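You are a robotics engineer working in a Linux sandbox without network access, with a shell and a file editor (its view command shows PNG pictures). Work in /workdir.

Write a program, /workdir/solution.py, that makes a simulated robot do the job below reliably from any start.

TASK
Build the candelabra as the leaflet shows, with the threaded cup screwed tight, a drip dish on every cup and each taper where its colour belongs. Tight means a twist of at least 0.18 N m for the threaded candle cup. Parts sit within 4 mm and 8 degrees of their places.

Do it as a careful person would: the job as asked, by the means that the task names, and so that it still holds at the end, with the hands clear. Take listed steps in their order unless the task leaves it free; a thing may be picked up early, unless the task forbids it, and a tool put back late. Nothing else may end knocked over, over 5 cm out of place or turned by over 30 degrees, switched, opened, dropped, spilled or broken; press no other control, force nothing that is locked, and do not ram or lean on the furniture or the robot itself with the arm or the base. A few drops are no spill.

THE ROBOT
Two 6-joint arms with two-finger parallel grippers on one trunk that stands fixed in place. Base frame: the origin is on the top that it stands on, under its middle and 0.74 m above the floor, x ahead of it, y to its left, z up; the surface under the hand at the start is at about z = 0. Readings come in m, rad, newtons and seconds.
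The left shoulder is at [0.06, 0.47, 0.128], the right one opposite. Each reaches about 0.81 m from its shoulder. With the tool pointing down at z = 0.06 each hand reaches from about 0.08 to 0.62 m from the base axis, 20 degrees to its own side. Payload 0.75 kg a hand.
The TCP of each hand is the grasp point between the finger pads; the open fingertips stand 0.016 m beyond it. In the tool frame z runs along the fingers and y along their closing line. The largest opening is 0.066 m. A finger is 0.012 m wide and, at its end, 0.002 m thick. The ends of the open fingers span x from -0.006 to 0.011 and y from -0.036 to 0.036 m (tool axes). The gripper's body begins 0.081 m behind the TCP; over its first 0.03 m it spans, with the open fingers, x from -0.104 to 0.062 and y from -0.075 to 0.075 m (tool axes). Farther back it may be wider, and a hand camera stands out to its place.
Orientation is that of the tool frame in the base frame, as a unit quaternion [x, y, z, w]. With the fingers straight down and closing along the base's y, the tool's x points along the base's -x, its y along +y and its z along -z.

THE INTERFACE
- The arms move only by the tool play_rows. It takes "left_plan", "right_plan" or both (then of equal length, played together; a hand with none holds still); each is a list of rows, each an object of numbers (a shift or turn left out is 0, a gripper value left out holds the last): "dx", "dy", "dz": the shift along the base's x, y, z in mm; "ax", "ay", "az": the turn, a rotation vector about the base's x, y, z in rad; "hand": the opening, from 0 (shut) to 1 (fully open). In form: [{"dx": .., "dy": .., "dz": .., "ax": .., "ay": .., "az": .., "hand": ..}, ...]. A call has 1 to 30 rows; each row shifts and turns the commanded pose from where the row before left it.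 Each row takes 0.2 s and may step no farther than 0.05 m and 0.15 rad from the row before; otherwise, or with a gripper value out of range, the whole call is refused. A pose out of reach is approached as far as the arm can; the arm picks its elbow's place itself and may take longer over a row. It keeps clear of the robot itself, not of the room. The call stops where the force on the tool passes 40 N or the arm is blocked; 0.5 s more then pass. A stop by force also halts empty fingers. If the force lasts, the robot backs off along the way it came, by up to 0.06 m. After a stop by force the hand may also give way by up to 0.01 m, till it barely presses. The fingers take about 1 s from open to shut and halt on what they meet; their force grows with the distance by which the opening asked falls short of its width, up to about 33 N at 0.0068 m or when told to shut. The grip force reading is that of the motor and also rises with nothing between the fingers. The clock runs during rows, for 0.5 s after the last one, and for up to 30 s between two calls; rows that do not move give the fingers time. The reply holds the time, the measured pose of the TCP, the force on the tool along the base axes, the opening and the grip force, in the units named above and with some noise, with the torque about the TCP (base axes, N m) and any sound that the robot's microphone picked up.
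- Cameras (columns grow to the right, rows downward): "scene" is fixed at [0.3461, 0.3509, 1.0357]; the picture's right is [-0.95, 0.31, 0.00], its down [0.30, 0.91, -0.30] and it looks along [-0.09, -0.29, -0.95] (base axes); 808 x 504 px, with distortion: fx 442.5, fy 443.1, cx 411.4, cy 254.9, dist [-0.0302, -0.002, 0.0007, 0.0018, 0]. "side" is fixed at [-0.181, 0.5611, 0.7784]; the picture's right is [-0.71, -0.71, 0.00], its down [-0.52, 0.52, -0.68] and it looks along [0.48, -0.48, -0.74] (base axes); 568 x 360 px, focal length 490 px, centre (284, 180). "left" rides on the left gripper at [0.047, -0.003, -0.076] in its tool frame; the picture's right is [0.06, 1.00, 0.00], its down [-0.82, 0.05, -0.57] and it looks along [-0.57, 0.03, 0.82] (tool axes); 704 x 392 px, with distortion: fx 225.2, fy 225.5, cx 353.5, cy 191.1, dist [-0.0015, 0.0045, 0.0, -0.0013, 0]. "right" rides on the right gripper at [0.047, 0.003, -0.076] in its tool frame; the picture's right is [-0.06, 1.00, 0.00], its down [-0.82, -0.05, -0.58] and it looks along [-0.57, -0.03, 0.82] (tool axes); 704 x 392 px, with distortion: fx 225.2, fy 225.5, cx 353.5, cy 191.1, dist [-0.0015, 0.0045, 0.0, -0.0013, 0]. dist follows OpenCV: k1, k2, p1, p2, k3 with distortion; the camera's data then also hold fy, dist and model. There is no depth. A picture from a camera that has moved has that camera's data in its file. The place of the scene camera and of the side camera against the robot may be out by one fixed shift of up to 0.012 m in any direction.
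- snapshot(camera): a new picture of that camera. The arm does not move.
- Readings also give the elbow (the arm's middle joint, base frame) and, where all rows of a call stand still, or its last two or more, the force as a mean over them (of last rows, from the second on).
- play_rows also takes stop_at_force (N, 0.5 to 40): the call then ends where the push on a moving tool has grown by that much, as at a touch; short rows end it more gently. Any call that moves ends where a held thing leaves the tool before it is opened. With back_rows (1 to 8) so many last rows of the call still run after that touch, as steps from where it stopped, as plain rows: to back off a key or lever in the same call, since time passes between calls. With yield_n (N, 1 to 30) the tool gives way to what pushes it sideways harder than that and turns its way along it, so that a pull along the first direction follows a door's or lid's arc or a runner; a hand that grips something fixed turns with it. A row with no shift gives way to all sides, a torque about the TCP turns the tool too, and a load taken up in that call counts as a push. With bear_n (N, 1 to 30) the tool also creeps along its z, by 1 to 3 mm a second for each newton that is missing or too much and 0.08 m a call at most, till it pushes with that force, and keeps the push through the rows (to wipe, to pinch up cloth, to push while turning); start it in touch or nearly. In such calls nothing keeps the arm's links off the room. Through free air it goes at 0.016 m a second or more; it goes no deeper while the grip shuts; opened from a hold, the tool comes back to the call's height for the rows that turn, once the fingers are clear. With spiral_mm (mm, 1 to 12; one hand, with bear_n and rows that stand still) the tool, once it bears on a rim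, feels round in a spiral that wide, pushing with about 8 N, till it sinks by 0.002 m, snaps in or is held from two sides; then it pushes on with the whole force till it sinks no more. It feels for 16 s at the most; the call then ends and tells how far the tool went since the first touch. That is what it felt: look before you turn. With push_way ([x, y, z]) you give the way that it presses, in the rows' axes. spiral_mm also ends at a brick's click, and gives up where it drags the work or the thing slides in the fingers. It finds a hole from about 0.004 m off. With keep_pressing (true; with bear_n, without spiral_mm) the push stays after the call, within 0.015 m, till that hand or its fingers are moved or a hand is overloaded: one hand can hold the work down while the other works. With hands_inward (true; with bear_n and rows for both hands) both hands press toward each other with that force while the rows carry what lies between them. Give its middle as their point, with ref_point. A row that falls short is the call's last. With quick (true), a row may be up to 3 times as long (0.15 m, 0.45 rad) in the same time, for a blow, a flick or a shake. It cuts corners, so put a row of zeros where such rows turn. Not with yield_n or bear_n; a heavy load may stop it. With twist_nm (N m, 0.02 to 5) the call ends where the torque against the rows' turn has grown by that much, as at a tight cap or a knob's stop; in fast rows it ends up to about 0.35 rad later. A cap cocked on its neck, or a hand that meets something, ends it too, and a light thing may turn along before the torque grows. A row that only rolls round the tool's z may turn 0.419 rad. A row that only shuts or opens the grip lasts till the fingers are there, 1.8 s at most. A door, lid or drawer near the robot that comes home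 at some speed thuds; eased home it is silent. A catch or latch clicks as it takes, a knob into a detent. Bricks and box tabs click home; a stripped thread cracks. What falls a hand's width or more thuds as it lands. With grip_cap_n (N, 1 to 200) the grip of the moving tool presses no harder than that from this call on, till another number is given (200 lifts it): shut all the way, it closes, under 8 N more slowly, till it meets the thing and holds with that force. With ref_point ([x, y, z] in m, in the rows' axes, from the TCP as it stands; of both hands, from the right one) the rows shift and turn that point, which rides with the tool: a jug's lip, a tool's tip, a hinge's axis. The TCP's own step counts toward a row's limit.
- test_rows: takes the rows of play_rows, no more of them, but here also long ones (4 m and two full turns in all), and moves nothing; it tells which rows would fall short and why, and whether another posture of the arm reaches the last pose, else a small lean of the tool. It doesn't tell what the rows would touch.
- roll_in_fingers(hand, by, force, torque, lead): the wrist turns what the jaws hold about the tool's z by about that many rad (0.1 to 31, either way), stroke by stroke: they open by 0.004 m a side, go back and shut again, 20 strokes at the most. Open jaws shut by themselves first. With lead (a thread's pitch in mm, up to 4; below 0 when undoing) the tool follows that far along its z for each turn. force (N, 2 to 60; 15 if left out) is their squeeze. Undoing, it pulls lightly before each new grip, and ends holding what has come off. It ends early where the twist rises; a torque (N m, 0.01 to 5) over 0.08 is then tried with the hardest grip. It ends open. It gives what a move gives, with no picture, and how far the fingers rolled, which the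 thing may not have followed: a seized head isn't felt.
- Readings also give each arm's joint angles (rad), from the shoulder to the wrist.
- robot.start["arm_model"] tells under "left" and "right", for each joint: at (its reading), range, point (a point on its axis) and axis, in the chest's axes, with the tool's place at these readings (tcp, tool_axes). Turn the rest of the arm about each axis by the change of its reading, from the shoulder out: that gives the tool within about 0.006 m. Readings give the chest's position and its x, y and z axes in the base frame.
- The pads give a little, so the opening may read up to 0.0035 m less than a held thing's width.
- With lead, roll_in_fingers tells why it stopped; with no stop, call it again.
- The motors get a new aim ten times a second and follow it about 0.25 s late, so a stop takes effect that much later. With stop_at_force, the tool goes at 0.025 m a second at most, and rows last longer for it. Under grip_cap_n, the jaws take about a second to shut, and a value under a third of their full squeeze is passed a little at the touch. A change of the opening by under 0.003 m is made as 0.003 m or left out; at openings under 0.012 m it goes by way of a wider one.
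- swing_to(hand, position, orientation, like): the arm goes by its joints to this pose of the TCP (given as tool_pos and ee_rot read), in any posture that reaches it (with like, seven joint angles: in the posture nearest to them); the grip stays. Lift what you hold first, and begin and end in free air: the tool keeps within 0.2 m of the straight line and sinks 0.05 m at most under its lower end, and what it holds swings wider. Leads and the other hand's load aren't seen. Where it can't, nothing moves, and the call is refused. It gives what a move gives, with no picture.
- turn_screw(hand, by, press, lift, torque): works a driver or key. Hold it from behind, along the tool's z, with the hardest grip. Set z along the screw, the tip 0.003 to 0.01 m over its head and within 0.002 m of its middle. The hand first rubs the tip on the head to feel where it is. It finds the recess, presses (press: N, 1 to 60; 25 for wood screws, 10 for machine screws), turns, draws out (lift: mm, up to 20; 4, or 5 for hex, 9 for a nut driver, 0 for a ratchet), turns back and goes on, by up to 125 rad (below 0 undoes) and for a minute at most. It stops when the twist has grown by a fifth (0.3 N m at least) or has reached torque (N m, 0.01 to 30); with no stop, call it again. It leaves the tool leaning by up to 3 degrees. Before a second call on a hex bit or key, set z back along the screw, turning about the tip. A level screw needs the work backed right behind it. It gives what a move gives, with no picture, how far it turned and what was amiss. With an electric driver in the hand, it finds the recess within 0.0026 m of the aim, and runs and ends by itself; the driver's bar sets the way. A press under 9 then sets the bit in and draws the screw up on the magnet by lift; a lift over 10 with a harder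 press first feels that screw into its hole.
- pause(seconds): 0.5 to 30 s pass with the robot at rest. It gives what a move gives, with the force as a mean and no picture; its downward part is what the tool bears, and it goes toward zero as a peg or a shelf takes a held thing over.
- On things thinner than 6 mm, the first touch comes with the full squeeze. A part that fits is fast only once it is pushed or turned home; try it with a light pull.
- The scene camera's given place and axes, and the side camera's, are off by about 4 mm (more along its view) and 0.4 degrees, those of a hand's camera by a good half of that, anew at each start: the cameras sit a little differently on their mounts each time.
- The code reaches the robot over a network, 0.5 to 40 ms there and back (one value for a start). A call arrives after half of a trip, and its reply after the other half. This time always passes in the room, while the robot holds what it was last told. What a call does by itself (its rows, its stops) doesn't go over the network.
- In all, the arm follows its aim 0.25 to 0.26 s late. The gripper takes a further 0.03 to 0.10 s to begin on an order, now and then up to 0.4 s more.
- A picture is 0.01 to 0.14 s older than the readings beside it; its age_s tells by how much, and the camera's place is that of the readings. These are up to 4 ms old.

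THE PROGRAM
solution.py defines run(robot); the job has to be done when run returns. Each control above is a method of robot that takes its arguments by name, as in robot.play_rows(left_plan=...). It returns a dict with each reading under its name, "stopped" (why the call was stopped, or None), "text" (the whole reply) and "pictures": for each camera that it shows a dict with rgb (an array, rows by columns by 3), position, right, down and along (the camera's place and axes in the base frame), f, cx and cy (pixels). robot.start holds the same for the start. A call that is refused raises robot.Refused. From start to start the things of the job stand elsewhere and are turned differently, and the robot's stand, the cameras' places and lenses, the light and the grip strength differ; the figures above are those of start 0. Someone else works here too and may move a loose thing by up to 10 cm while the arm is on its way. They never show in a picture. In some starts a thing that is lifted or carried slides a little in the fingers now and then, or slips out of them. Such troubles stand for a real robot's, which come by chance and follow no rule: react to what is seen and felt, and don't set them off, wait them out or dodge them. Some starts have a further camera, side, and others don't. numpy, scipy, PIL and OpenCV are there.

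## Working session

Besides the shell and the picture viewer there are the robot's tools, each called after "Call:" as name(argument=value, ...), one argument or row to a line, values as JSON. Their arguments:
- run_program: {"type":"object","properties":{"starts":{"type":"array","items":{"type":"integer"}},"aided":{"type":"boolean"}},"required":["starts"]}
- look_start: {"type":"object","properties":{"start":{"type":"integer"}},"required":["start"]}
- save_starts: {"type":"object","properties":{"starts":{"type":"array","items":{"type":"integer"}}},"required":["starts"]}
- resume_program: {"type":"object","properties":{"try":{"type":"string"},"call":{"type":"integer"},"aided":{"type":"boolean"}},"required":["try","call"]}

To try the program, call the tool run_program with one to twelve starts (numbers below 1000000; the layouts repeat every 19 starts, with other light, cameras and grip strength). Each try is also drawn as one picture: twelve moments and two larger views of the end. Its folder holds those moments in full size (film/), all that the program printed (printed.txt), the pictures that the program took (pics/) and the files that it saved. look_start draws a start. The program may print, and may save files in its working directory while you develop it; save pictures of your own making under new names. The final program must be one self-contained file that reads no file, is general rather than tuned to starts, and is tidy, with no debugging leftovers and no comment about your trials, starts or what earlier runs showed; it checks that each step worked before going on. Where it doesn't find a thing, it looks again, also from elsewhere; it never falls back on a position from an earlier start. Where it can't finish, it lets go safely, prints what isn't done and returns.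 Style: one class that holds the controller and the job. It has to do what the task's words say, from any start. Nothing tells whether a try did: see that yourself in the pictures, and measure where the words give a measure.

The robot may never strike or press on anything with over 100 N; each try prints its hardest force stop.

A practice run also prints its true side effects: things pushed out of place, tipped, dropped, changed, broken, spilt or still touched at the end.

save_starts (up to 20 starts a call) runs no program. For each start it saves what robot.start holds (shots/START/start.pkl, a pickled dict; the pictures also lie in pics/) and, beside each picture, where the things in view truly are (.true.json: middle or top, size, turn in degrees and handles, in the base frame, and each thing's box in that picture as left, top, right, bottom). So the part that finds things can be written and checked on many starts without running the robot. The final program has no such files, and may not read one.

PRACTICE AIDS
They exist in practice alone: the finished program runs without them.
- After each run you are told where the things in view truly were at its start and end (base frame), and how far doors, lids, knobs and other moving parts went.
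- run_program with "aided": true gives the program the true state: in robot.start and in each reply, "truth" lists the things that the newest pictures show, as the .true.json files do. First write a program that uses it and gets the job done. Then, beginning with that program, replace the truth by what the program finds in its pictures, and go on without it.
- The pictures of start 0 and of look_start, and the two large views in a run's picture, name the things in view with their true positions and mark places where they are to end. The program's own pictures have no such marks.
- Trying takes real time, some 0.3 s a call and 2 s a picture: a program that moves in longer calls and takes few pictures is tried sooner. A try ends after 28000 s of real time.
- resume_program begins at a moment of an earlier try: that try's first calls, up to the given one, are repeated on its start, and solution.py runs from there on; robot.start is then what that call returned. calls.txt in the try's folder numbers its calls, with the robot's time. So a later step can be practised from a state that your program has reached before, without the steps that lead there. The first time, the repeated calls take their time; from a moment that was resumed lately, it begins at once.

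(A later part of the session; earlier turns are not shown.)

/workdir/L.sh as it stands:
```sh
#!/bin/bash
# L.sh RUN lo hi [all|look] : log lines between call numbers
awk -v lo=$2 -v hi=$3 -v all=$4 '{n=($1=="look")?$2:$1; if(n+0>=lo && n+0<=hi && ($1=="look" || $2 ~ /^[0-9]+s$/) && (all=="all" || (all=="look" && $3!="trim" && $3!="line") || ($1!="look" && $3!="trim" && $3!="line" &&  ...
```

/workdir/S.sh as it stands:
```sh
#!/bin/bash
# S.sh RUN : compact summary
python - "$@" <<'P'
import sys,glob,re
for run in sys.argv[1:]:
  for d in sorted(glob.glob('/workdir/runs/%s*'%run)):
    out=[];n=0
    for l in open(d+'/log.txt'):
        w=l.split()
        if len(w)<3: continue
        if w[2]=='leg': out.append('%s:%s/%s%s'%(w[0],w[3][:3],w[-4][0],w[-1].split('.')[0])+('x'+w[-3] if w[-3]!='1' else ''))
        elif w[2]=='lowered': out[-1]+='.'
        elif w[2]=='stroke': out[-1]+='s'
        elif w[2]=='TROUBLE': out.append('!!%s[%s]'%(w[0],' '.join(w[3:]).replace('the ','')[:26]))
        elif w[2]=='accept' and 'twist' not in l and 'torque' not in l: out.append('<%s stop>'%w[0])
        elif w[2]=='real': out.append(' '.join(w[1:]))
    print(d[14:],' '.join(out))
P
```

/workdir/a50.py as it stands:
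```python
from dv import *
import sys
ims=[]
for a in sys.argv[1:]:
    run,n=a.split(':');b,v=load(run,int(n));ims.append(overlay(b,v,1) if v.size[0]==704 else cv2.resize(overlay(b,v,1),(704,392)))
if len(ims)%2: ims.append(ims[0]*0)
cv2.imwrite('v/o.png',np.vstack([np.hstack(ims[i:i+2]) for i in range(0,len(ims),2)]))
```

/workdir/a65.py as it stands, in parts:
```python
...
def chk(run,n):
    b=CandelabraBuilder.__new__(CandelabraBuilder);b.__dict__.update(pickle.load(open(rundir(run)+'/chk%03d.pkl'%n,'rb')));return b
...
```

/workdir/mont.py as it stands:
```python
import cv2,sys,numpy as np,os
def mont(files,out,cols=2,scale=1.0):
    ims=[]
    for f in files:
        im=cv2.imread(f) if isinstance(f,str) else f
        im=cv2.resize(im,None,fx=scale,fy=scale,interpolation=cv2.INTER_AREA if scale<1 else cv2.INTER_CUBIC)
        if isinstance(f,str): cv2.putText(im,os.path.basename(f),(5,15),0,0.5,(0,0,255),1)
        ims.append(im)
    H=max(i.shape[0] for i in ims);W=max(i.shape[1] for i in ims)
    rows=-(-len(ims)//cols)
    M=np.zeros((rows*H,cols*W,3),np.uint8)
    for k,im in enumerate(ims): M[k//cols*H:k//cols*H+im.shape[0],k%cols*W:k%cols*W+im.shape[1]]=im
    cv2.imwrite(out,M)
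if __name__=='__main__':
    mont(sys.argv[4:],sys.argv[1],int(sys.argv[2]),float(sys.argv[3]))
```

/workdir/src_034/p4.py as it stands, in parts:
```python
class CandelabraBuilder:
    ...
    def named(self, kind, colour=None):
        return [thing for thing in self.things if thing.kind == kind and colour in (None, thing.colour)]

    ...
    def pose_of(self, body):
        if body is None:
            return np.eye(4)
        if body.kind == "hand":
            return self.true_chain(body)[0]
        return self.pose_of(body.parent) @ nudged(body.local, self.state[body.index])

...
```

Call:
run_program(
  starts=[9,15,8,2,6,7,11,14,16,18,28,34],
  aided=true,
)

```text
start 9: the program ran to its end; ended at 1065 s after 666 calls; force stops 0; side effects: none; picture: runs/034_start9/film.png
truly, at the start (base frame, m): candelabra foot middle [0.312, -0.057, 0.085], turned 85.0 degrees; long candelabra arm middle [0.125, 0.24, 0.023], turned -105.0 degrees; china bead middle [0.443, 0.061, 0.012], turned -31.0 degrees; short candelabra arm middle [0.419, 0.267, 0.023], turned -26.0 degrees; china collar middle [0.165, -0.083, 0.005], turned -9.0 degrees; drip dish middle [0.28, -0.31, 0.006], turned -173.0 degrees; blue taper middle [0.45, -0.187, 0.068], turned -2.0 degrees; drip dish middle [0.159, -0.216, 0.006], turned 90.0 degrees; blue taper middle [0.444, -0.343, 0.068], turned -2.0 degrees; drip dish middle [0.345, -0.219, 0.006], turned -126.0 degrees; pink taper middle [0.442, -0.395, 0.068], turned -2.0 degrees; drip dish middle [0.258, -0.432, 0.006], turned -172.0 degrees; pink taper middle [0.448, -0.239, 0.068], turned -2.0 degrees; drip dish middle [0.448, -0.046, 0.006], turned 82.0 degrees; cream taper middle [0.446, -0.291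, 0.068], turned -2.0 degrees; threaded candle cup middle [0.116, 0.022, 0.019], turned -66.0 degrees
truly, at the end (base frame, m): candelabra foot middle [0.312, -0.057, 0.085], turned 84.0 degrees; long candelabra arm middle [0.312, -0.056, 0.111], turned -9.0 degrees; china bead middle [0.312, -0.056, 0.118], turned -68.0 degrees; short candelabra arm middle [0.312, -0.056, 0.153], turned -99.0 degrees; china collar middle [0.312, -0.057, 0.153], turned -58.0 degrees; drip dish middle [0.421, -0.075, 0.114], turned 118.0 degrees; blue taper middle [0.42, -0.075, 0.172], turned 108.0 degrees; drip dish middle [0.325, 0.022, 0.155], turned 14.0 degrees; blue taper middle [0.204, -0.039, 0.172], turned 107.0 degrees; drip dish middle [0.204, -0.039, 0.114], turned -53.0 degrees; pink taper middle [0.324, 0.022, 0.214], turned 18.0 degrees; drip dish middle [0.3, -0.136, 0.155], turned -31.0 degrees; pink taper middle [0.3, -0.136, 0.214], turned 8.0 degrees; drip dish middle [0.311, -0.056, 0.183], turned 113.0 degrees; cream taper middle [0.311, -0.057, 0.242], turned -22.0 degrees; threaded candle cup middle [0.312, -0.057, 0.181], turned -37.0 degrees
The candelabra is built.

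start 15: the program ran to its end; ended at 1478 s after 942 calls; force stops 0; side effects: none; picture: runs/034_start15/film.png
truly, at the start (base frame, m): candelabra foot middle [0.362, 0.079, 0.085], turned -90.0 degrees; long candelabra arm middle [0.127, 0.325, 0.023], turned 170.0 degrees; china bead middle [0.485, 0.072, 0.012], turned -152.0 degrees; short candelabra arm middle [0.32, 0.272, 0.023], turned -73.0 degrees; china collar middle [0.448, 0.394, 0.005], turned 86.0 degrees; drip dish middle [0.302, -0.123, 0.006], turned 13.0 degrees; blue taper middle [0.407, -0.031, 0.068], turned -6.0 degrees; drip dish middle [0.236, 0.02, 0.006], turned 157.0 degrees; blue taper middle [0.39, -0.186, 0.068], turned -6.0 degrees; drip dish middle [0.148, 0.098, 0.006], turned 87.0 degrees; pink taper middle [0.384, -0.238, 0.068], turned -6.0 degrees; drip dish middle [0.481, -0.28, 0.006], turned 79.0 degrees; pink taper middle [0.402, -0.083, 0.068], turned -6.0 degrees; drip dish middle [0.348, -0.398, 0.006], turned -135.0 degrees; cream taper middle [0.396, -0.135, 0.068], turned -6.0 degrees; threaded candle cup middle [0.354, 0.443, 0.019], turned -17.0 degrees
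truly, at the end (base frame, m): candelabra foot middle [0.329, 0.101, 0.085], turned -88.0 degrees; long candelabra arm middle [0.329, 0.101, 0.111], turned -89.0 degrees; china bead middle [0.329, 0.101, 0.118], turned -158.0 degrees; short candelabra arm middle [0.329, 0.101, 0.153], turned 1.0 degrees; china collar middle [0.329, 0.101, 0.153], turned 29.0 degrees; drip dish middle [0.409, 0.102, 0.155], turned -84.0 degrees; blue taper middle [0.332, -0.009, 0.172], turned -55.0 degrees; drip dish middle [0.327, 0.212, 0.113], turned 88.0 degrees; blue taper middle [0.327, 0.211, 0.172], turned 165.0 degrees; drip dish middle [0.249, 0.098, 0.155], turned 130.0 degrees; pink taper middle [0.409, 0.103, 0.214], turned 55.0 degrees; drip dish middle [0.332, -0.008, 0.114], turned 80.0 degrees; pink taper middle [0.249, 0.098, 0.214], turned -5.0 degrees; drip dish middle [0.33, 0.101, 0.183], turned -154.0 degrees; cream taper middle [0.33, 0.101, 0.242], turned 99.0 degrees; threaded candle cup middle [0.329, 0.101, 0.181], turned -180.0 degrees
Trouble: something on the table has been moved.
Trouble: the taper doesn't go into its place.
The candelabra is built.

start 8: the program ran to its end; ended at 1129 s after 701 calls; force stops 0; side effects: none; picture: runs/034_start8/film.png
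truly, at the start (base frame, m): candelabra foot middle [0.174, 0.049, 0.085], turned -42.0 degrees; long candelabra arm middle [0.26, 0.363, 0.023], turned -93.0 degrees; china bead middle [0.11, 0.196, 0.012], turned 170.0 degrees; short candelabra arm middle [0.421, 0.324, 0.023], turned -99.0 degrees; china collar middle [0.339, 0.196, 0.005], turned -172.0 degrees; drip dish middle [0.561, -0.083, 0.006], turned 45.0 degrees; blue taper middle [0.425, -0.059, 0.068], turned -1.0 degrees; drip dish middle [0.22, -0.276, 0.006], turned -127.0 degrees; blue taper middle [0.421, -0.215, 0.068], turned -1.0 degrees; drip dish middle [0.279, -0.369, 0.006], turned -48.0 degrees; pink taper middle [0.42, -0.267, 0.068], turned -1.0 degrees; drip dish middle [0.32, -0.039, 0.006], turned -102.0 degrees; pink taper middle [0.424, -0.111, 0.068], turned -1.0 degrees; drip dish middle [0.384, 0.055, 0.006], turned -11.0 degrees; cream taper middle [0.423, -0.163, 0.068], turned -1.0 degrees; threaded candle cup middle [0.496, 0.246, 0.019], turned -8.0 degrees
truly, at the end (base frame, m): candelabra foot middle [0.216, 0.048, 0.085], turned -42.0 degrees; long candelabra arm middle [0.216, 0.049, 0.111], turned -132.0 degrees; china bead middle [0.215, 0.048, 0.118], turned -151.0 degrees; short candelabra arm middle [0.216, 0.048, 0.153], turned 135.0 degrees; china collar middle [0.216, 0.049, 0.153], turned 166.0 degrees; drip dish middle [0.142, -0.032, 0.114], turned 121.0 degrees; blue taper middle [0.289, 0.13, 0.172], turned -5.0 degrees; drip dish middle [0.273, -0.009, 0.155], turned -152.0 degrees; blue taper middle [0.142, -0.033, 0.172], turned 67.0 degrees; drip dish middle [0.16, 0.104, 0.155], turned 59.0 degrees; pink taper middle [0.159, 0.105, 0.214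], turned 22.0 degrees; drip dish middle [0.216, 0.049, 0.183], turned -74.0 degrees; pink taper middle [0.273, -0.008, 0.214], turned 36.0 degrees; drip dish middle [0.29, 0.13, 0.113], turned -13.0 degrees; cream taper middle [0.216, 0.049, 0.242], turned 105.0 degrees; threaded candle cup middle [0.216, 0.048, 0.181], turned 27.0 degrees
The candelabra is built.

start 2: the program ran to its end; ended at 1178 s after 711 calls; force stops 0; side effects: none; picture: runs/034_start2/film.png
truly, at the start (base frame, m): candelabra foot middle [0.279, 0.058, 0.085], turned 9.0 degrees; long candelabra arm middle [0.303, 0.345, 0.023], turned -4.0 degrees; china bead middle [0.118, 0.264, 0.012], turned -80.0 degrees; short candelabra arm middle [0.411, 0.15, 0.023], turned -92.0 degrees; china collar middle [0.321, 0.477, 0.005], turned -28.0 degrees; drip dish middle [0.333, 0.229, 0.006], turned 40.0 degrees; blue taper middle [0.419, -0.035, 0.068], turned -4.0 degrees; drip dish middle [0.049, -0.13, 0.006], turned 162.0 degrees; blue taper middle [0.407, -0.191, 0.068], turned -4.0 degrees; drip dish middle [0.251, -0.178, 0.006], turned -34.0 degrees; pink taper middle [0.403, -0.243, 0.068], turned -4.0 degrees; drip dish middle [0.249, -0.307, 0.006], turned 11.0 degrees; pink taper middle [0.415, -0.087, 0.068], turned -4.0 degrees; drip dish middle [0.153, -0.081, 0.006], turned 87.0 degrees; cream taper middle [0.411, -0.139, 0.068], turned -4.0 degrees; threaded candle cup middle [0.163, 0.175, 0.019], turned -165.0 degrees
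truly, at the end (base frame, m): candelabra foot middle [0.278, 0.058, 0.085], turned 8.0 degrees; long candelabra arm middle [0.278, 0.058, 0.111], turned -172.0 degrees; china bead middle [0.278, 0.058, 0.118], turned -21.0 degrees; short candelabra arm middle [0.278, 0.058, 0.153], turned -82.0 degrees; china collar middle [0.278, 0.057, 0.153], turned -49.0 degrees; drip dish middle [0.387, 0.072, 0.114], turned 79.0 degrees; blue taper middle [0.387, 0.073, 0.172], turned -26.0 degrees; drip dish middle [0.278, 0.057, 0.183], turned 90.0 degrees; blue taper middle [0.17, 0.042, 0.172], turned 154.0 degrees; drip dish middle [0.17, 0.042, 0.114], turned 5.0 degrees; pink taper middle [0.267, 0.137, 0.214], turned 165.0 degrees; drip dish middle [0.29, -0.021, 0.155], turned -35.0 degrees; pink taper middle [0.289, -0.022, 0.214], turned 14.0 degrees; drip dish middle [0.266, 0.137, 0.155], turned -177.0 degrees; cream taper middle [0.278, 0.058, 0.242], turned 83.0 degrees; threaded candle cup middle [0.278, 0.058, 0.181], turned 160.0 degrees
Trouble: the dish isn't where it was.
The candelabra is built.

start 6: the program ran to its end; ended at 1024 s after 662 calls; force stops 0; side effects: none; picture: runs/034_start6/film.png
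truly, at the start (base frame, m): candelabra foot middle [0.314, -0.048, 0.085], turned 111.0 degrees; long candelabra arm middle [0.157, 0.255, 0.023], turned 60.0 degrees; china bead middle [0.457, 0.31, 0.012], turned 95.0 degrees; short candelabra arm middle [0.307, 0.213, 0.023], turned -104.0 degrees; china collar middle [0.441, 0.143, 0.005], turned 114.0 degrees; drip dish middle [0.312, -0.315, 0.006], turned -106.0 degrees; blue taper middle [0.448, -0.176, 0.068], turned 3.0 degrees; drip dish middle [0.162, -0.063, 0.006], turned 113.0 degrees; blue taper middle [0.456, -0.332, 0.068], turned 3.0 degrees; drip dish middle [0.424, -0.468, 0.006], turned 160.0 degrees; pink taper middle [0.458, -0.384, 0.068], turned 3.0 degrees; drip dish middle [0.227, -0.249, 0.006], turned -62.0 degrees; pink taper middle [0.45, -0.228, 0.068], turned 3.0 degrees; drip dish middle [0.475, -0.102, 0.006], turned -177.0 degrees; cream taper middle [0.453, -0.28, 0.068], turned 3.0 degrees; threaded candle cup middle [0.396, 0.227, 0.019], turned 99.0 degrees
truly, at the end (base frame, m): candelabra foot middle [0.315, -0.046, 0.085], turned 112.0 degrees; long candelabra arm middle [0.315, -0.046, 0.111], turned 113.0 degrees; china bead middle [0.315, -0.046, 0.118], turned 101.0 degrees; short candelabra arm middle [0.315, -0.046, 0.153], turned -157.0 degrees; china collar middle [0.315, -0.046, 0.153], turned 97.0 degrees; drip dish middle [0.359, -0.147, 0.113], turned -113.0 degrees; blue taper middle [0.273, 0.055, 0.172], turned -173.0 degrees; drip dish middle [0.315, -0.047, 0.183], turned 127.0 degrees; blue taper middle [0.358, -0.148, 0.172], turned 36.0 degrees; drip dish middle [0.273, 0.054, 0.114], turned -135.0 degrees; pink taper middle [0.389, -0.016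, 0.214], turned 49.0 degrees; drip dish middle [0.388, -0.016, 0.155], turned -28.0 degrees; pink taper middle [0.241, -0.078, 0.214], turned 56.0 degrees; drip dish middle [0.241, -0.078, 0.155], turned -134.0 degrees; cream taper middle [0.315, -0.047, 0.242], turned -4.0 degrees; threaded candle cup middle [0.315, -0.046, 0.181], turned 16.0 degrees
Trouble: the fingers missed the cup.
Trouble: the fingers aren't round the cup.
The candelabra is built.

start 7: the program ran to its end; ended at 1334 s after 770 calls; force stops 0; side effects: none; picture: runs/034_start7/film.png
truly, at the start (base frame, m): candelabra foot middle [0.229, 0.065, 0.085], turned 91.0 degrees; long candelabra arm middle [0.013, 0.217, 0.023], turned -65.0 degrees; china bead middle [0.086, -0.015, 0.012], turned 13.0 degrees; short candelabra arm middle [0.15, 0.278, 0.023], turned -109.0 degrees; china collar middle [0.337, 0.184, 0.005], turned -133.0 degrees; drip dish middle [0.133, -0.116, 0.006], turned -58.0 degrees; blue taper middle [0.383, -0.025, 0.068], turned 18.0 degrees; drip dish middle [0.174, -0.215, 0.006], turned 128.0 degrees; blue taper middle [0.43, -0.174, 0.068], turned 18.0 degrees; drip dish middle [0.236, -0.062, 0.006], turned 152.0 degrees; pink taper middle [0.446, -0.223, 0.068], turned 18.0 degrees; drip dish middle [0.313, -0.345, 0.006], turned -179.0 degrees; pink taper middle [0.399, -0.075, 0.068], turned 18.0 degrees; drip dish middle [0.374, 0.091, 0.006], turned -139.0 degrees; cream taper middle [0.414, -0.124, 0.068], turned 18.0 degrees; threaded candle cup middle [0.419, 0.47, 0.019], turned 153.0 degrees
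truly, at the end (base frame, m): candelabra foot middle [0.27, 0.066, 0.085], turned 92.0 degrees; long candelabra arm middle [0.271, 0.066, 0.111], turned 3.0 degrees; china bead middle [0.27, 0.065, 0.118], turned 6.0 degrees; short candelabra arm middle [0.271, 0.065, 0.153], turned -89.0 degrees; china collar middle [0.27, 0.065, 0.153], turned -120.0 degrees; drip dish middle [0.161, 0.059, 0.114], turned -95.0 degrees; blue taper middle [0.381, 0.073, 0.172], turned -9.0 degrees; drip dish middle [0.27, 0.145, 0.155], turned 159.0 degrees; blue taper middle [0.161, 0.059, 0.172], turned 141.0 degrees; drip dish middle [0.273, -0.014, 0.155], turned 103.0 degrees; pink taper middle [0.272, -0.015, 0.214], turned 70.0 degrees; drip dish middle [0.38, 0.071, 0.113], turned 154.0 degrees; pink taper middle [0.269, 0.146, 0.214], turned 38.0 degrees; drip dish middle [0.27, 0.065, 0.183], turned -134.0 degrees; cream taper middle [0.27, 0.065, 0.242], turned 88.0 degrees; threaded candle cup middle [0.27, 0.066, 0.181], turned 6.0 degrees
The candelabra is built.

start 11: the program ran to its end; ended at 1074 s after 657 calls; force stops 0; side effects: none; picture: runs/034_start11/film.png
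truly, at the start (base frame, m): candelabra foot middle [0.255, 0.134, 0.085], turned -179.0 degrees; long candelabra arm middle [0.394, 0.378, 0.023], turned 58.0 degrees; china bead middle [0.391, 0.139, 0.012], turned -43.0 degrees; short candelabra arm middle [0.207, 0.347, 0.023], turned -114.0 degrees; china collar middle [0.115, 0.012, 0.005], turned 0.0 degrees; drip dish middle [0.186, -0.198, 0.006], turned 101.0 degrees; blue taper middle [0.367, -0.013, 0.068], turned -1.0 degrees; drip dish middle [0.272, -0.048, 0.006], turned -174.0 degrees; blue taper middle [0.363, -0.168, 0.068], turned -1.0 degrees; drip dish middle [0.159, -0.112, 0.006], turned 4.0 degrees; pink taper middle [0.361, -0.22, 0.068], turned -1.0 degrees; drip dish middle [0.536, 0.082, 0.006], turned 106.0 degrees; pink taper middle [0.365, -0.064, 0.068], turned -1.0 degrees; drip dish middle [0.495, -0.085, 0.006], turned -164.0 degrees; cream taper middle [0.364, -0.116, 0.068], turned -1.0 degrees; threaded candle cup middle [0.042, 0.174, 0.019], turned -154.0 degrees
truly, at the end (base frame, m): candelabra foot middle [0.255, 0.134, 0.085], turned -180.0 degrees; long candelabra arm middle [0.255, 0.134, 0.111], turned 1.0 degrees; china bead middle [0.255, 0.133, 0.118], turned -22.0 degrees; short candelabra arm middle [0.255, 0.134, 0.153], turned 90.0 degrees; china collar middle [0.255, 0.134, 0.153], turned 109.0 degrees; drip dish middle [0.255, 0.133, 0.183], turned 42.0 degrees; blue taper middle [0.146, 0.133, 0.172], turned 10.0 degrees; drip dish middle [0.255, 0.215, 0.155], turned 97.0 degrees; blue taper middle [0.365, 0.136, 0.172], turned 100.0 degrees; drip dish middle [0.145, 0.132, 0.114], turned 35.0 degrees; pink taper middle [0.256, 0.054, 0.214],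 turned 9.0 degrees; drip dish middle [0.365, 0.136, 0.114], turned 108.0 degrees; pink taper middle [0.255, 0.214, 0.214], turned -72.0 degrees; drip dish middle [0.255, 0.054, 0.155], turned -133.0 degrees; cream taper middle [0.255, 0.134, 0.242], turned 85.0 degrees; threaded candle cup middle [0.255, 0.134, 0.181], turned 4.0 degrees
The candelabra is built.

start 14: the program ran to its end; ended at 1158 s after 701 calls; force stops 0; side effects: none; picture: runs/034_start14/film.png
truly, at the start (base frame, m): candelabra foot middle [0.417, 0.049, 0.085], turned -92.0 degrees; long candelabra arm middle [0.138, 0.127, 0.023], turned 1.0 degrees; china bead middle [0.474, 0.19, 0.012], turned -61.0 degrees; short candelabra arm middle [0.384, 0.302, 0.023], turned -87.0 degrees; china collar middle [0.464, 0.259, 0.005], turned 10.0 degrees; drip dish middle [0.299, 0.246, 0.006], turned 166.0 degrees; blue taper middle [0.427, -0.068, 0.068], turned 2.0 degrees; drip dish middle [0.202, -0.135, 0.006], turned 126.0 degrees; blue taper middle [0.432, -0.224, 0.068], turned 2.0 degrees; drip dish middle [0.304, -0.296, 0.006], turned -29.0 degrees; pink taper middle [0.434, -0.276, 0.068], turned 2.0 degrees; drip dish middle [0.215, -0.004, 0.006], turned 30.0 degrees; pink taper middle [0.429, -0.12, 0.068], turned 2.0 degrees; drip dish middle [0.567, -0.037, 0.006], turned -89.0 degrees; cream taper middle [0.431, -0.172, 0.068], turned 2.0 degrees; threaded candle cup middle [0.079, 0.249, 0.019], turned -40.0 degrees
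truly, at the end (base frame, m): candelabra foot middle [0.34, 0.049, 0.085], turned -91.0 degrees; long candelabra arm middle [0.34, 0.05, 0.111], turned 89.0 degrees; china bead middle [0.339, 0.05, 0.118], turned -72.0 degrees; short candelabra arm middle [0.34, 0.049, 0.153], turned 179.0 degrees; china collar middle [0.34, 0.049, 0.153], turned -3.0 degrees; drip dish middle [0.343, 0.159, 0.113], turned 131.0 degrees; blue taper middle [0.342, 0.16, 0.172], turned 32.0 degrees; drip dish middle [0.338, -0.059, 0.114], turned 75.0 degrees; blue taper middle [0.337, -0.061, 0.172], turned 21.0 degrees; drip dish middle [0.26, 0.049, 0.155], turned -69.0 degrees; pink taper middle [0.42, 0.048, 0.214], turned 1.0 degrees; drip dish middle [0.419, 0.049, 0.155], turned 152.0 degrees; pink taper middle [0.26, 0.049, 0.214], turned 23.0 degrees; drip dish middle [0.339, 0.049, 0.183], turned -59.0 degrees; cream taper middle [0.34, 0.05, 0.242], turned 71.0 degrees; threaded candle cup middle [0.34, 0.05, 0.181], turned -16.0 degrees
The candelabra is built.

start 16: the program ran to its end; ended at 975 s after 658 calls; force stops 0; side effects: none; picture: runs/034_start16/film.png
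truly, at the start (base frame, m): candelabra foot middle [0.228, -0.06, 0.085], turned -170.0 degrees; long candelabra arm middle [0.149, 0.203, 0.023], turned -72.0 degrees; china bead middle [0.405, 0.084, 0.012], turned 160.0 degrees; short candelabra arm middle [0.277, 0.229, 0.023], turned 92.0 degrees; china collar middle [0.447, 0.157, 0.005], turned 122.0 degrees; drip dish middle [0.539, -0.046, 0.006], turned -89.0 degrees; blue taper middle [0.36, -0.015, 0.068], turned 12.0 degrees; drip dish middle [0.61, -0.152, 0.006], turned 169.0 degrees; blue taper middle [0.392, -0.167, 0.068], turned 12.0 degrees; drip dish middle [0.143, -0.303, 0.006], turned -93.0 degrees; pink taper middle [0.403, -0.218, 0.068], turned 12.0 degrees; drip dish middle [0.425, -0.304, 0.006], turned -9.0 degrees; pink taper middle [0.371, -0.066, 0.068], turned 12.0 degrees; drip dish middle [0.163, -0.196, 0.006], turned -73.0 degrees; cream taper middle [0.382, -0.116, 0.068], turned 12.0 degrees; threaded candle cup middle [0.357, 0.191, 0.019], turned 89.0 degrees
truly, at the end (base frame, m): candelabra foot middle [0.228, -0.059, 0.085], turned -171.0 degrees; long candelabra arm middle [0.227, -0.059, 0.111], turned -81.0 degrees; china bead middle [0.227, -0.058, 0.118], turned 78.0 degrees; short candelabra arm middle [0.227, -0.059, 0.153], turned 8.0 degrees; china collar middle [0.227, -0.058, 0.153], turned -18.0 degrees; drip dish middle [0.307, -0.048, 0.155], turned -5.0 degrees; blue taper middle [0.21, 0.05, 0.172], turned 10.0 degrees; drip dish middle [0.244, -0.168, 0.114], turned -86.0 degrees; blue taper middle [0.244, -0.168, 0.172], turned 1.0 degrees; drip dish middle [0.227, -0.06, 0.183], turned 170.0 degrees; pink taper middle [0.148, -0.071, 0.214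], turned 100.0 degrees; drip dish middle [0.211, 0.05, 0.113], turned 80.0 degrees; pink taper middle [0.306, -0.048, 0.214], turned -40.0 degrees; drip dish middle [0.149, -0.07, 0.155], turned 15.0 degrees; cream taper middle [0.228, -0.06, 0.242], turned 12.0 degrees; threaded candle cup middle [0.228, -0.059, 0.181], turned 72.0 degrees
Trouble: the dish slipped out of the fingers.
The candelabra is built.

start 18: the program ran to its end; ended at 998 s after 638 calls; force stops 0; side effects: none; picture: runs/034_start18/film.png
truly, at the start (base frame, m): candelabra foot middle [0.268, -0.042, 0.085], turned 0.0 degrees; long candelabra arm middle [0.246, 0.279, 0.023], turned -96.0 degrees; china bead middle [0.179, 0.088, 0.012], turned -139.0 degrees; short candelabra arm middle [0.315, 0.285, 0.023], turned -90.0 degrees; china collar middle [0.404, 0.284, 0.005], turned 65.0 degrees; drip dish middle [0.171, -0.181, 0.006], turned -120.0 degrees; blue taper middle [0.419, 0.058, 0.068], turned -8.0 degrees; drip dish middle [0.21, -0.379, 0.006], turned 20.0 degrees; blue taper middle [0.396, -0.096, 0.068], turned -8.0 degrees; drip dish middle [0.164, -0.276, 0.006], turned -98.0 degrees; pink taper middle [0.389, -0.148, 0.068], turned -8.0 degrees; drip dish middle [0.563, -0.117, 0.006], turned -160.0 degrees; pink taper middle [0.412, 0.007, 0.068], turned -8.0 degrees; drip dish middle [0.406, -0.289, 0.006], turned -157.0 degrees; cream taper middle [0.404, -0.045, 0.068], turned -8.0 degrees; threaded candle cup middle [0.125, 0.214, 0.019], turned 102.0 degrees
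truly, at the end (base frame, m): candelabra foot middle [0.267, -0.04, 0.085], turned -2.0 degrees; long candelabra arm middle [0.267, -0.04, 0.111], turned -91.0 degrees; china bead middle [0.267, -0.039, 0.118], turned -138.0 degrees; short candelabra arm middle [0.267, -0.039, 0.153], turned 178.0 degrees; china collar middle [0.267, -0.039, 0.153], turned 22.0 degrees; drip dish middle [0.347, -0.041, 0.155], turned -171.0 degrees; blue taper middle [0.269, 0.071, 0.172], turned -49.0 degrees; drip dish middle [0.266, -0.04, 0.183], turned -172.0 degrees; blue taper middle [0.265, -0.15, 0.172], turned -19.0 degrees; drip dish middle [0.187, -0.038, 0.155], turned -101.0 degrees; pink taper middle [0.187, -0.037, 0.214], turned 30.0 degrees; drip dish middle [0.265, -0.149, 0.114], turned -142.0 degrees; pink taper middle [0.346, -0.041, 0.214], turned 49.0 degrees; drip dish middle [0.269, 0.07, 0.113], turned -156.0 degrees; cream taper middle [0.267, -0.04, 0.242], turned -71.0 degrees; threaded candle cup middle [0.267, -0.04, 0.181], turned 7.0 degrees
The candelabra is built.

start 28: the program ran to its end; ended at 973 s after 516 calls; force stops 0; side effects: none; picture: runs/034_start28/film.png
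truly, at the start (base frame, m): candelabra foot middle [0.312, -0.057, 0.085], turned 85.0 degrees; long candelabra arm middle [0.125, 0.24, 0.023], turned -105.0 degrees; china bead middle [0.443, 0.061, 0.012], turned -31.0 degrees; short candelabra arm middle [0.419, 0.267, 0.023], turned -26.0 degrees; china collar middle [0.165, -0.083, 0.005], turned -9.0 degrees; drip dish middle [0.28, -0.31, 0.006], turned -173.0 degrees; blue taper middle [0.45, -0.187, 0.068], turned -2.0 degrees; drip dish middle [0.159, -0.216, 0.006], turned 90.0 degrees; blue taper middle [0.444, -0.343, 0.068], turned -2.0 degrees; drip dish middle [0.345, -0.219, 0.006], turned -126.0 degrees; pink taper middle [0.442, -0.395, 0.068], turned -2.0 degrees; drip dish middle [0.258, -0.432, 0.006], turned -172.0 degrees; pink taper middle [0.448, -0.239, 0.068], turned -2.0 degrees; drip dish middle [0.448, -0.046, 0.006], turned 82.0 degrees; cream taper middle [0.446, -0.291, 0.068], turned -2.0 degrees; threaded candle cup middle [0.116, 0.022, 0.019], turned -66.0 degrees
truly, at the end (base frame, m): candelabra foot middle [0.311, -0.056, 0.085], turned 84.0 degrees; long candelabra arm middle [0.311, -0.056, 0.111], turned -11.0 degrees; china bead middle [0.311, -0.055, 0.118], turned -66.0 degrees; short candelabra arm middle [0.311, -0.056, 0.153], turned -100.0 degrees; china collar middle [0.311, -0.057, 0.153], turned -55.0 degrees; drip dish middle [0.418, -0.077, 0.114], turned -125.0 degrees; blue taper middle [0.45, -0.187, 0.068], turned -2.0 degrees; drip dish middle [0.203, -0.036, 0.113], turned 91.0 degrees; blue taper middle [0.444, -0.343, 0.068], turned -2.0 degrees; drip dish middle [0.326, 0.022, 0.155], turned -149.0 degrees; pink taper middle [0.442, -0.395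, 0.068], turned -2.0 degrees; drip dish middle [0.297, -0.136, 0.155], turned -23.0 degrees; pink taper middle [0.448, -0.239, 0.068], turned -2.0 degrees; drip dish middle [0.451, -0.046, 0.006], turned 80.0 degrees; cream taper middle [0.446, -0.291, 0.068], turned -2.0 degrees; threaded candle cup middle [0.311, -0.056, 0.181], turned -31.0 degrees
Trouble: the dish slipped out of the fingers.
Trouble: the dish slipped out of the fingers.
Trouble: no dish can be brought to its place.
Trouble: no dish can be brought to its place.
Trouble: no dish can be brought to its place.
Trouble: no dish can be brought to its place.
Trouble: no dish can be brought to its place.
Trouble: no dish can be brought to its place.
n run
    else: b=Dev(TAP);MAIN(b)
                     ~~~~^^^
  File "solution.py", line 2086, in MAIN
    def MAIN(b): guard(b);b.build()
                          ~~~~~~~^^
  File "solution.py", line 2024, in build
    self.work()
    ~~~~~~~~~^^
  File "solution.py", line 1991, in work
    self.tried(self.advance)
    ~~~~~~~~~~^^^^^^^^^^^^^^
  File "solution.py", line 2083, in tried
    if s.ntrouble>=8 or TAP.n>1100 and not s.done: raise SystemError('too much trouble')
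                                                   ^^^^^^^^^^^^^^^^^^^^^^^^^^^^^^^^^^^^^
SystemError: too much trouble

start 34: the program ran to its end; ended at 1191 s after 713 calls; force stops 0; side effects: none; picture: runs/034_start34/film.png
truly, at the start (base frame, m): candelabra foot middle [0.362, 0.079, 0.085], turned -90.0 degrees; long candelabra arm middle [0.127, 0.325, 0.023], turned 170.0 degrees; china bead middle [0.485, 0.072, 0.012], turned -152.0 degrees; short candelabra arm middle [0.32, 0.272, 0.023], turned -73.0 degrees; china collar middle [0.448, 0.394, 0.005], turned 86.0 degrees; drip dish middle [0.302, -0.123, 0.006], turned 13.0 degrees; blue taper middle [0.407, -0.031, 0.068], turned -6.0 degrees; drip dish middle [0.236, 0.02, 0.006], turned 157.0 degrees; blue taper middle [0.39, -0.186, 0.068], turned -6.0 degrees; drip dish middle [0.148, 0.098, 0.006], turned 87.0 degrees; pink taper middle [0.384, -0.238, 0.068], turned -6.0 degrees; drip dish middle [0.481, -0.28, 0.006], turned 79.0 degrees; pink taper middle [0.402, -0.083, 0.068], turned -6.0 degrees; drip dish middle [0.348, -0.398, 0.006], turned -135.0 degrees; cream taper middle [0.396, -0.135, 0.068], turned -6.0 degrees; threaded candle cup middle [0.354, 0.443, 0.019], turned -17.0 degrees
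truly, at the end (base frame, m): candelabra foot middle [0.355, 0.092, 0.085], turned -90.0 degrees; long candelabra arm middle [0.355, 0.092, 0.111], turned -91.0 degrees; china bead middle [0.355, 0.093, 0.118], turned -160.0 degrees; short candelabra arm middle [0.355, 0.092, 0.153], turned 0.0 degrees; china collar middle [0.355, 0.092, 0.153], turned 32.0 degrees; drip dish middle [0.354, -0.017, 0.114], turned 3.0 degrees; blue taper middle [0.358, 0.202, 0.172], turned -108.0 degrees; drip dish middle [0.276, 0.092, 0.155], turned 105.0 degrees; blue taper middle [0.353, -0.018, 0.172], turned 11.0 degrees; drip dish middle [0.357, 0.202, 0.114], turned -154.0 degrees; pink taper middle [0.435, 0.093, 0.214], turned 32.0 degrees; drip dish middle [0.435, 0.092, 0.155], turned -173.0 degrees; pink taper middle [0.275, 0.092, 0.214], turned 13.0 degrees; drip dish middle [0.356, 0.093, 0.183], turned -166.0 degrees; cream taper middle [0.356, 0.092, 0.242], turned -106.0 degrees; threaded candle cup middle [0.355, 0.092, 0.181], turned 1.0 degrees
The candelabra is built.
```

```bash
cd /workdir; ./S.sh 034 | cut -c1-700; ./L.sh 034_start28 380 520 look | head -120
```

```text
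034_start11 35:lon/l14. 75:bea/l45. 111:sho/l15. 142:col/l27. 171:cup/l46x2 192:cup/l0.sssssssss 268:dis/l15. 306:dis/l27. 340:dis/r26. 371:dis/l15. 410:dis/r39. 449:tap/r40.. 492:tap/l39. 531:tap/r39.. 586:tap/r40. 618:tap/r27. 1074s real 2443 cpu 151
034_start14 62:lon/l27. 103:bea/l15. 139:sho/l15. 167:col/l15. 192:cup/l21x3 212:cup/l48x2 233:cup/l0.sssssssss 315:dis/l15. 343:dis/r14. 373:dis/r14x2 393:dis/l15. 426:dis/r26. 460:dis/r27. 488:tap/r39. 522:tap/r39. 553:tap/r26. 581:tap/r14. 614:tap/r15x2 635:tap/l14. 1158s real 2589 cpu 216
034_start15 73:lon/l0x2 96:lon/l14. 136:bea/l15. 170:sho/l20. 200:col/l15. 226:cup/l45x2 248:cup/l0.sssssssss 327:dis/r14 !!334[something on table has bee] 344:dis/r14. 379:dis/l14. 415:dis/l26. 443:dis/l27. 476:dis/r39. 507:tap/r15x2 527:tap/r39.............. !!714[taper doesn't go into its ].. 752:tap/r14x2 771:tap/l14. 807:tap/r26.. 848:tap/r14. 891:tap/l15. 1478s real 3240 cpu 252
034_start16 35:lon/l26. 80:bea/l27. 116:sho/l14. 150:col/l27. 176:cup/l45x3 197:cup/r26x2 220:cup/r0.sssssssss 300:dis/r15. 332:dis/r27 <344 stop> !!344[dish slipped out of finger] 350:dis/r26. 382:dis/r27. 416:dis/r14. 451:dis/r27. 484:tap/l15. 521:tap/r15. 553:tap/r15. 590:tap/r15. 622:tap/r15. 975s real 2281 cpu 118
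034_start18 35:lon/l15. 78:bea/l27. 119:sho/l15. 147:col/l27. 174:cup/l36x3 194:cup/r26x2 219:cup/r0.ssssssss 295:dis/r14. 324:dis/r15. 353:dis/r14. 384:dis/r14. 416:dis/r27. 450:tap/r15. 486:tap/r15. 514:tap/l15x2 539:tap/l40. 570:tap/r14. 601:tap/l15. 998s real 2189 cpu 131
034_start2 34:lon/l14. 80:bea/l27. 121:sho/l14. 150:col/l15. 175:cup/l0x3 196:cup/l43x2 218:cup/l0.sssssssss 311:dis/l15. 342:dis/r14 !!350[dish isn't where it was] 368:dis/r14. 396:dis/l27. 431:dis/r14. 464:dis/r40. 496:tap/r40. 547:tap/l14. 583:tap/r14. 620:tap/r14. 650:tap/r14x2 672:tap/l15. 1178s real 2638 cpu 161
034_start28 70:lon/l26. 113:bea/l27. 148:sho/l26. 176:col/r26. 208:cup/l44x3 231:cup/r26x2 256:cup/r0.ssssssss 335:dis/r14 <344 stop> !!344[dish slipped out of finger] 349:dis/r14. 379:dis/r15. 416:dis/r15. 449:dis/r15. 480:dis/l40 <491 stop> !!491[dish slipped out of finger] !!503[no dish can be brought to ] !!508[no dish can be brought to ] !!510[no dish can be brought to ] !!512[no dish can be brought to ] !!514[no dish can be brought to ] !!516[no dish can be brought to ] 908s real 2162 cpu 245
034_start34 61:lon/l0x2 85:lon/l15. 122:bea/l15. 156:sho/l14. 185:col/l15. 212:cup/l46x2 234:cup/l0.sssssssss 323:dis/r14. 367:dis/l15. 402:dis/l14. 437:dis/r14x2 459:dis/l15. 494:dis/r39. 525:tap/r14x2 545:tap/r40. 579:tap/l19. 615:tap/l26. 646:tap/r26. 679:tap/r14. 1191s real 2570 cpu 197
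034_start6 36:lon/l26. 82:bea/l26. 118:sho/l27. 149:col/l27. 175:cup/l45x3 196:cup/r14x2 222:cup/r0 !!230[fingers missed cup] 234:cup/r0.s !!269[fingers aren't round cup]ssssssss 331:dis/r14. 362:dis/r14. 392:dis/r14. 422:dis/r0. 451:dis/l40. 483:tap/r15.. 529:tap/r14. 557:tap/r40. 588:tap/r14. 627:tap/r14. 1024s real 2294 cpu 148
034_start7 79:lon/l27x2 105:lon/l14. 142:bea/r39. 181:sho/l15. 212:col/l15. 237:cup/l0x3 256:cup/l44x2 278:cup/l0.sssssssss 357:dis/r27. 391:dis/r26. 422:dis/l40. 459:dis/r27. 491:dis/l46. 531:tap/r39.. 583:tap/l26. 633:tap/r39... 710:tap/r26. 739:tap/r14. 1334s real 2964 cpu 315
034_start8 61:lon/l15. 106:bea/l27. 143:sho/l15. 172:col/l15. 196:cup/l44x2 216:cup/l0.ssssssss 290:dis/l15. 320:dis/r27. 363:dis/r14. 393:dis/r27x2 416:dis/l27. 455:dis/r45. 496:tap/r39. 532:tap/r39. 575:tap/r26. 615:tap/l27. 653:tap/r14. 1129s real 2563 cpu 205
034_start9 70:lon/l26... 126:bea/l27. 162:sho/l26. 194:col/r26. 224:cup/l45x3 247:cup/r14x2 271:cup/r0.sssssssss 349:dis/r14. 379:dis/r14. 413:dis/r15. 442:dis/r15. 473:dis/l40. 509:tap/r26. 542:tap/r14. 571:tap/r15. 599:tap/r15. 633:tap/r14. 1065s real 2516 cpu 175
 look 383 right: tap+78 tap+94 rac+85 dis+100 dis+86 dis+100
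 look 385 right: tap+99 tap+100 tap+92 rac+72 dis+92 dis+91 dis+96
387 717s grip dish 50.80
 look 389 right: tap+74 tap+92 tap!0 rac+86 dis+100 dis+88 dis+91
 look 392 right: lea+100 lon+68 tap+100 tap+99 rac+96 dis+65 dis+92
 look 394 right: lea+65 lon+62 tap+99 tap+98 rac!52 dis+74 dis+95
 look 400 right: lea+59 lon+61 tap+100 tap+99 rac+60 dis+74 dis+89
 look 402 right: lea+100 lon+56 tap+98 tap+98 rac+94 dis+74 dis+89
403 739s down [0.1 0.5 -27.6 | 0.0 0.0 0.0]
404 740s down [0.1 0.6 -23.8 | 0.0 0.0 0.0]
405 741s down [-0.7 1.0 -20.5 | 0.0 0.0 0.0]
406 742s down [-0.2 1.2 -17.5 | 0.0 0.0 0.0]
407 743s down [-1.3 0.5 -16.4 | 0.0 0.0 0.0]
408 744s down [-0.4 1.3 -11.0 | 0.0 0.0 0.0]
409 745s down [-1.2 0.5 -10.7 | 0.0 0.0 0.0]
410 746s down [-0.6 1.2 -4.9 | 0.0 0.0 0.0]
411 747s down [-0.2 0.5 -1.8 | 0.0 0.0 0.0]
411 747s lowered 0 [-0.2 0.5 -1.8 | -1.8 1.3 1.3]
 look 412 right: lea+100 lon+65 tap+99 tap+96 rac+67 dis+83 dis+95
412 747s looked 0 [-0.1 0.7 -1.5 | -1.6 1.0 1.3]
 look 415 right: lea+65 lon+55 tap+99 tap+98 rac+96 dis+99 dis+90
415 750s left [0.116, 0.333, 0.107]
415 750s CHK
 look 416 scene: foo!80 tap!58 tap!32 tap!3 tap!29 tap!14 dis!89 dis!92 dis!83
416 750s leg dish right 1 2.57 15.08
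 look 419 right: lea+73 foo+85 lon+69 sho!42 bea+75 tap+66 tap!7 tap+56 dis+97 dis+60
 look 421 right: foo+67 lon!39 tap!26 tap!3 rac+90 dis+94 dis!54
423 763s grip dish 53.10
 look 425 right: lea+72 foo+81 lon+76 sho+68 bea+71 tap+72 tap!18 tap+58 dis+89 dis+59
 look 428 right: lea+69 lon+59 sho+64 dis+81 dis+85 dis+85
 look 430 right: lea+57 lon+60 sho+59 dis+80 dis+88 dis+85
 look 433 right: lea+61 lon+66 sho+76 cup+90 dis+83 dis+85 dis+89
 look 435 right: lea+59 lon+68 sho+68 cup+84 dis+79 dis+82 dis+89
 look 437 right: lea+65 lon+72 sho+69 cup+90 dis+81 dis+86 dis+92
438 783s down [0.2 0.6 -23.9 | 0.0 0.0 0.0]
439 784s down [0.7 0.6 -19.4 | 0.0 0.0 0.0]
440 785s down [0.6 0.6 -13.5 | 0.0 0.0 0.0]
441 786s down [0.5 0.5 -8.5 | 0.0 0.0 0.0]
442 786s down [0.4 0.3 -5.5 | 0.0 0.0 0.0]
443 788s down [0.1 0.1 -1.3 | 0.0 0.0 0.0]
444 788s down [-0.1 -0.1 -1.3 | 0.0 0.0 0.0]
444 788s lowered 0 [-0.1 -0.1 -1.3 | -1.2 -0.1 0.6]
 look 445 right: lea+71 lon+85 sho+64 cup+99 dis+91 dis+78 dis+90
445 788s looked 0 [0.2 0.3 -1.8 | -0.9 -0.4 0.8]
 look 448 right: lea+66 lon+62 sho+69 dis+97 dis+92 dis+87
448 792s left [-0.064, 0.049, -0.19]
448 792s CHK
 look 449 scene: foo!67 tap!100 tap!77 tap!97 tap!57 tap!100 dis!20 dis!68
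449 792s leg dish right 1 2.06 15.30
 look 453 right: dis+100
 look 455 right: dis+97
457 806s grip dish 50.80
 look 459 right: dis+92
 look 462 right: lea!43 foo+92 lon+76 sho+92 cup+90 bea+86 tap+99 tap+100 tap+99 rac+65 dis+82 dis!32 dis+76
 look 464 right: lea!47 foo+93 lon+82 sho+87 cup+89 bea+83 tap+98 tap+99 tap+99 rac+64 dis+87 dis+60 dis+71 dis+74
 look 467 right: lea!48 foo+91 lon+78 sho+77 cup+86 tap+100 tap+99 tap+99 rac+67 dis+85 dis+62 dis+69 dis+92
 look 469 right: lea!49 foo+91 lon+79 sho+82 cup+87 tap+96 tap+99 tap+99 rac+65 dis+87 dis+60 dis+62
470 825s down [0.1 0.4 -24.0 | 0.0 0.0 0.0]
471 826s down [-0.4 -0.3 -20.2 | 0.0 0.0 0.0]
472 827s down [-0.1 0.8 -15.8 | 0.0 0.0 0.0]
473 828s down [0.2 0.7 -10.7 | 0.0 0.0 0.0]
474 829s down [-1.0 0.0 -5.3 | 0.0 0.0 0.0]
475 830s down [-0.4 0.8 -0.3 | 0.0 0.0 0.0]
475 830s lowered 0 [-0.4 0.8 -0.3 | 0.1 0.1 0.7]
 look 476 right: lea+57 foo+96 lon+77 sho+76 cup+80 col+81 tap+98 tap+96 tap+98 rac+70 dis+90 dis+58 dis+75
476 830s looked 0 [-0.6 0.9 -0.5 | 0.5 -0.2 0.7]
 look 479 right: lea!48 foo+88 lon+78 sho+70 cup+86 bea+87 col+86 tap+100 tap+100 tap+99 rac+68 dis+100 dis+60 dis+70 dis+74
479 834s left [-0.447, 0.503, -0.063]
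479 834s CHK
 look 480 scene: foo!77 tap!100 tap!16 tap!81 tap!96 tap!41 dis!81
480 834s leg dish left 1 3.65 40.03
 look 486 left: foo+88 lon+65 sho+65 tap+70 tap+60 tap!90 tap+87 tap+63 rac+72 dis+90
 look 488 left: foo!48 lon!27 sho!35 tap+100 tap!28 tap!90 tap+87 tap+56 rac!39 dis+87 dis+99
490 857s grip dish 52.80
491 860s accept stopped in row 6 (left hand): the held thing left the tool; the commanded pose is now the measured one
491 860s TROUBLE the dish slipped out of the fingers
491 860s CHK
 look 492 left: foo+80 rac!84
 look 496 scene: foo!76 tap!94 tap!94 tap!97 tap!96 tap!100 dis!78
496 872s prospect [0.306, -0.054] 0.00 6.00 0
501 885s CHK
 look 501 left: lea+94 foo+81 lon+70 sho+81 bea+85 col+62 tap+93 tap+90 tap!39 tap+94 tap+100 rac+91 dis+89 dis+65 dis+80
 look 502 scene: foo!84 tap!97 tap!94 tap!97 tap!100 tap!100 dis!50
502 885s prospect [0.306, -0.054] 0.00 6.00 0
502 885s CHK
 look 503 scene: foo!84 tap!94 tap!94 tap!97 tap!100 tap!100 dis!52
503 885s TROUBLE no dish can be brought to its place
503 885s CHK
 look 507 scene: foo!76 tap!94 tap!94 tap!97 tap!100 tap!100 dis!78
507 908s prospect [0.306, -0.054] 0.00 6.00 0
507 908s CHK
 look 508 scene: foo!77 tap!97 tap!94 tap!97 tap!96 tap!100 dis!78
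508 908s TROUBLE no dish can be brought to its place
508 908s CHK
 look 509 scene: foo!78 tap!94 tap!94 tap!97 tap!96 tap!100 dis!78
509 908s prospect [0.306, -0.054] 0.00 6.00 0
509 908s CHK
 look 510 scene: foo!76 tap!94 tap!94 tap!97 tap!96 tap!100 dis!78
510 908s TROUBLE no dish can be brought to its place
510 908s CHK
 look 511 scene: foo!78 tap!97 tap!94 tap!97 tap!96 tap!100 dis!78
511 908s prospect [0.306, -0.054] 0.00 6.00 0
511 908s CHK
 look 512 scene: foo!76 tap!94 tap!94 tap!97 tap!96 tap!100 dis!78
512 908s TROUBLE no dish can be brought to its place
512 908s CHK
 look 513 scene: foo!76 tap!94 tap!94 tap!97 tap!96 tap!100 dis!78
513 908s prospect [0.306, -0.054] 0.00 6.00 0
513 908s CHK
 look 514 scene: foo!78 tap!94 tap!94 tap!97 tap!96 tap!100 dis!78
514 908s TROUBLE no dish can be brought to its place
514 908s CHK
 look 515 scene: foo!78 tap!94 tap!94 tap!97 tap!96 tap!100 dis!78
515 908s prospect [0.306, -0.054] 0.00 6.00 0
515 908s CHK
 look 516 scene: foo!77 tap!94 tap!94 tap!97 tap!100 tap!100 dis!78
516 908s TROUBLE no dish can be brought to its place
516 908s Traceback (most recent call last):
516 908s real 2162 cpu 245
```

```bash
cd /workdir && cat a71.py; cat a65.py | head -20; cat > a86.py <<'E'
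from dv import *
from a65 import chk
for n in (479,491,501,503,508):
    b=chk('034_start28',n)
    for t in b.named('dish'):
        if t.local is not None and t.parent is None: print(n,b.pose_of(t)[:3,3]*1000,b.pose_of(t)[:3,2],t.fallen)
E
python a86.py; python a50.py 034_start28:488 034_start28:492 034_start28:496 034_start28:501
```

```text
# a71.py RUN:chk:kind  - why no route
from a65 import *
def why(b,part,pose,purpose,ob,lift=HOVER,top=6):
    G=grasps_of(part.kind,purpose);rows=[]
    for side,h in enumerate(b.hands):
      for gi,g in enumerate(G):
        tools=pose@spins_of(part.kind)@g.pose
        st=sum(strain(h,b.postures_for(h,shift(0,0,z)@tools)) for z in (0,lift));sl=np.where(tools[:,2,2]<-.45,4*tools[:,2,1]**2,np.inf)
        for k in np.flatnonzero(st+sl<np.inf):
            t=tools[k];sw=np.vstack([placed(shift(0,0,z)@t,hand_spheres(g.opening)) for z in (0,.012,lift/2,lift)])
            links=link_spheres(arm_chain(h.shoulder,arm_angles(h.shoulder,t))[1])
            own=clearance(surface_of(part.kind),placed(inverse(pose),sw),.01);room=clearance(ob,np.vstack([sw,links]),.02);hd=min(headroom(sw)-.2*MM,headroom(sw[sw[:,3]>0])-2*MM)
            rows.append((min(own-2.5*MM,room-3*MM,hd),'%s g%d tilt%.0f az%.0f st%.1f sl%.1f own%.1f room%.1f head%.1f'%(h.name,gi,np.degrees(np.arccos(-t[2,2])),np.degrees(np.arctan2(t[1,2],t[0,2])),st[k],sl[k],own*1e3,room*1e3,hd*1e3)))
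    rows.sort(key=lambda r:-r[0]);print(' ',purpose,len(rows),'reachable',sum(r[0]>0 for r in rows),'free')
    for r in rows[:top]: print('     ',r[1])
if __name__=='__main__':
  for a in sys.argv[1:]:
    run,n,kind=a.split(':');b=chk(run,int(n));L=b.layout();kind=kind.replace('_',' ')
    for p in b.named(kind):
        if p.local is None or b.is_built(p): continue
        P=L[id(p)][1];print(a,np.round(P[:3,3]*1000),P[:3,2]);ob=b.obstacles(L,without=p)
        for pu in ('carry','turn')[int(P[2,2]<.9):]: why(b,p,P,pu,ob)
        st=[s for s in b.steps_left() if s.kind==kind][0];print('  seat');why(b,p,L[id(st.holder)][1]@st.place,'screw' if kind=='cup' else 'carry',ob,st.lift,3)
        print('  stands',[np.round(s[:2,3]*100).astype(int).tolist() for s in b.stands(kind,0,ob)][:14])
from dv import *
import sys
# why no free way: replay advance() from a checkpoint with a dummy robot up to the first travel
class Stop(Exception): pass
def chk(run,n):
    b=CandelabraBuilder.__new__(CandelabraBuilder);b.__dict__.update(pickle.load(open(rundir(run)+'/chk%03d.pkl'%n,'rb')));return b
def explain(b,hand,goal,opening):
    lay=b.layout();sph=hand_spheres(max(int(hand.gap/MM),opening or 0))
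    for thing in b.known():
        if b.lineage(thing)[-1] is hand:
            cloud=moved(inverse(b.pose_of(hand))@b.pose_of(thing),shape_of(thing.kind).cloud[::4]);sph=np.vstack([sph,np.c_[cloud,np.zeros(len(cloud))]])
    for nm,q in(('start',hand.angles),*[(str(k),hand.angles+(goal-hand.angles)*k/5) for k in range(1,5)],('goal',goal)):
        e=hand.joint_errors@b.state[hand.index][:BASE.start];tool,pts,_=arm_chain(hand.shoulder,q+e);g=placed(tool,sph);L=link_spheres(pts)
        near=sorted([(round(clearance(cKDTree(moved(p,shape_of(k).cloud)),np.vstack([g,L]),.1)*1000),k) for k,p in lay.values()]+[(round(clearance(cKDTree(b.arm_shell(b.other(hand))),np.vstack([g,L]),.1)*1000),'other')])[:2]
        print('  ',nm,q,np.round(tool[:3,3]*1000),'head %.0f body %.0f'%(headroom(g)*1000,body_room(q)*1000),near,'strain %.1f'%strain(hand,q))
if __name__=='__main__':
  for a in sys.argv[1:]:
    run,n=a.split(':');b=chk(run,int(n));print(a)
    def travel(hand,tool,opening=None):
        goal=b.angles_for(hand,tool);t=time.time();w=b.free_way(hand,goal,opening);print(' ',hand.name,'way',w and len(w),'%.1fs'%(time.time()-t),'held',b.part_in(hand) and b.part_in(hand).kind);explain(b,hand,goal,opening);raise Stop
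479 [443.26 -44.71  -0.21] [-0.01  0.    1.  ] False
501 [446.27 -43.71  10.56] [ 0.  0. -1.] True
503 [446.27 -43.71  10.56] [ 0.  0. -1.] True
508 [446.27 -43.71  10.56] [ 0.  0. -1.] True
```

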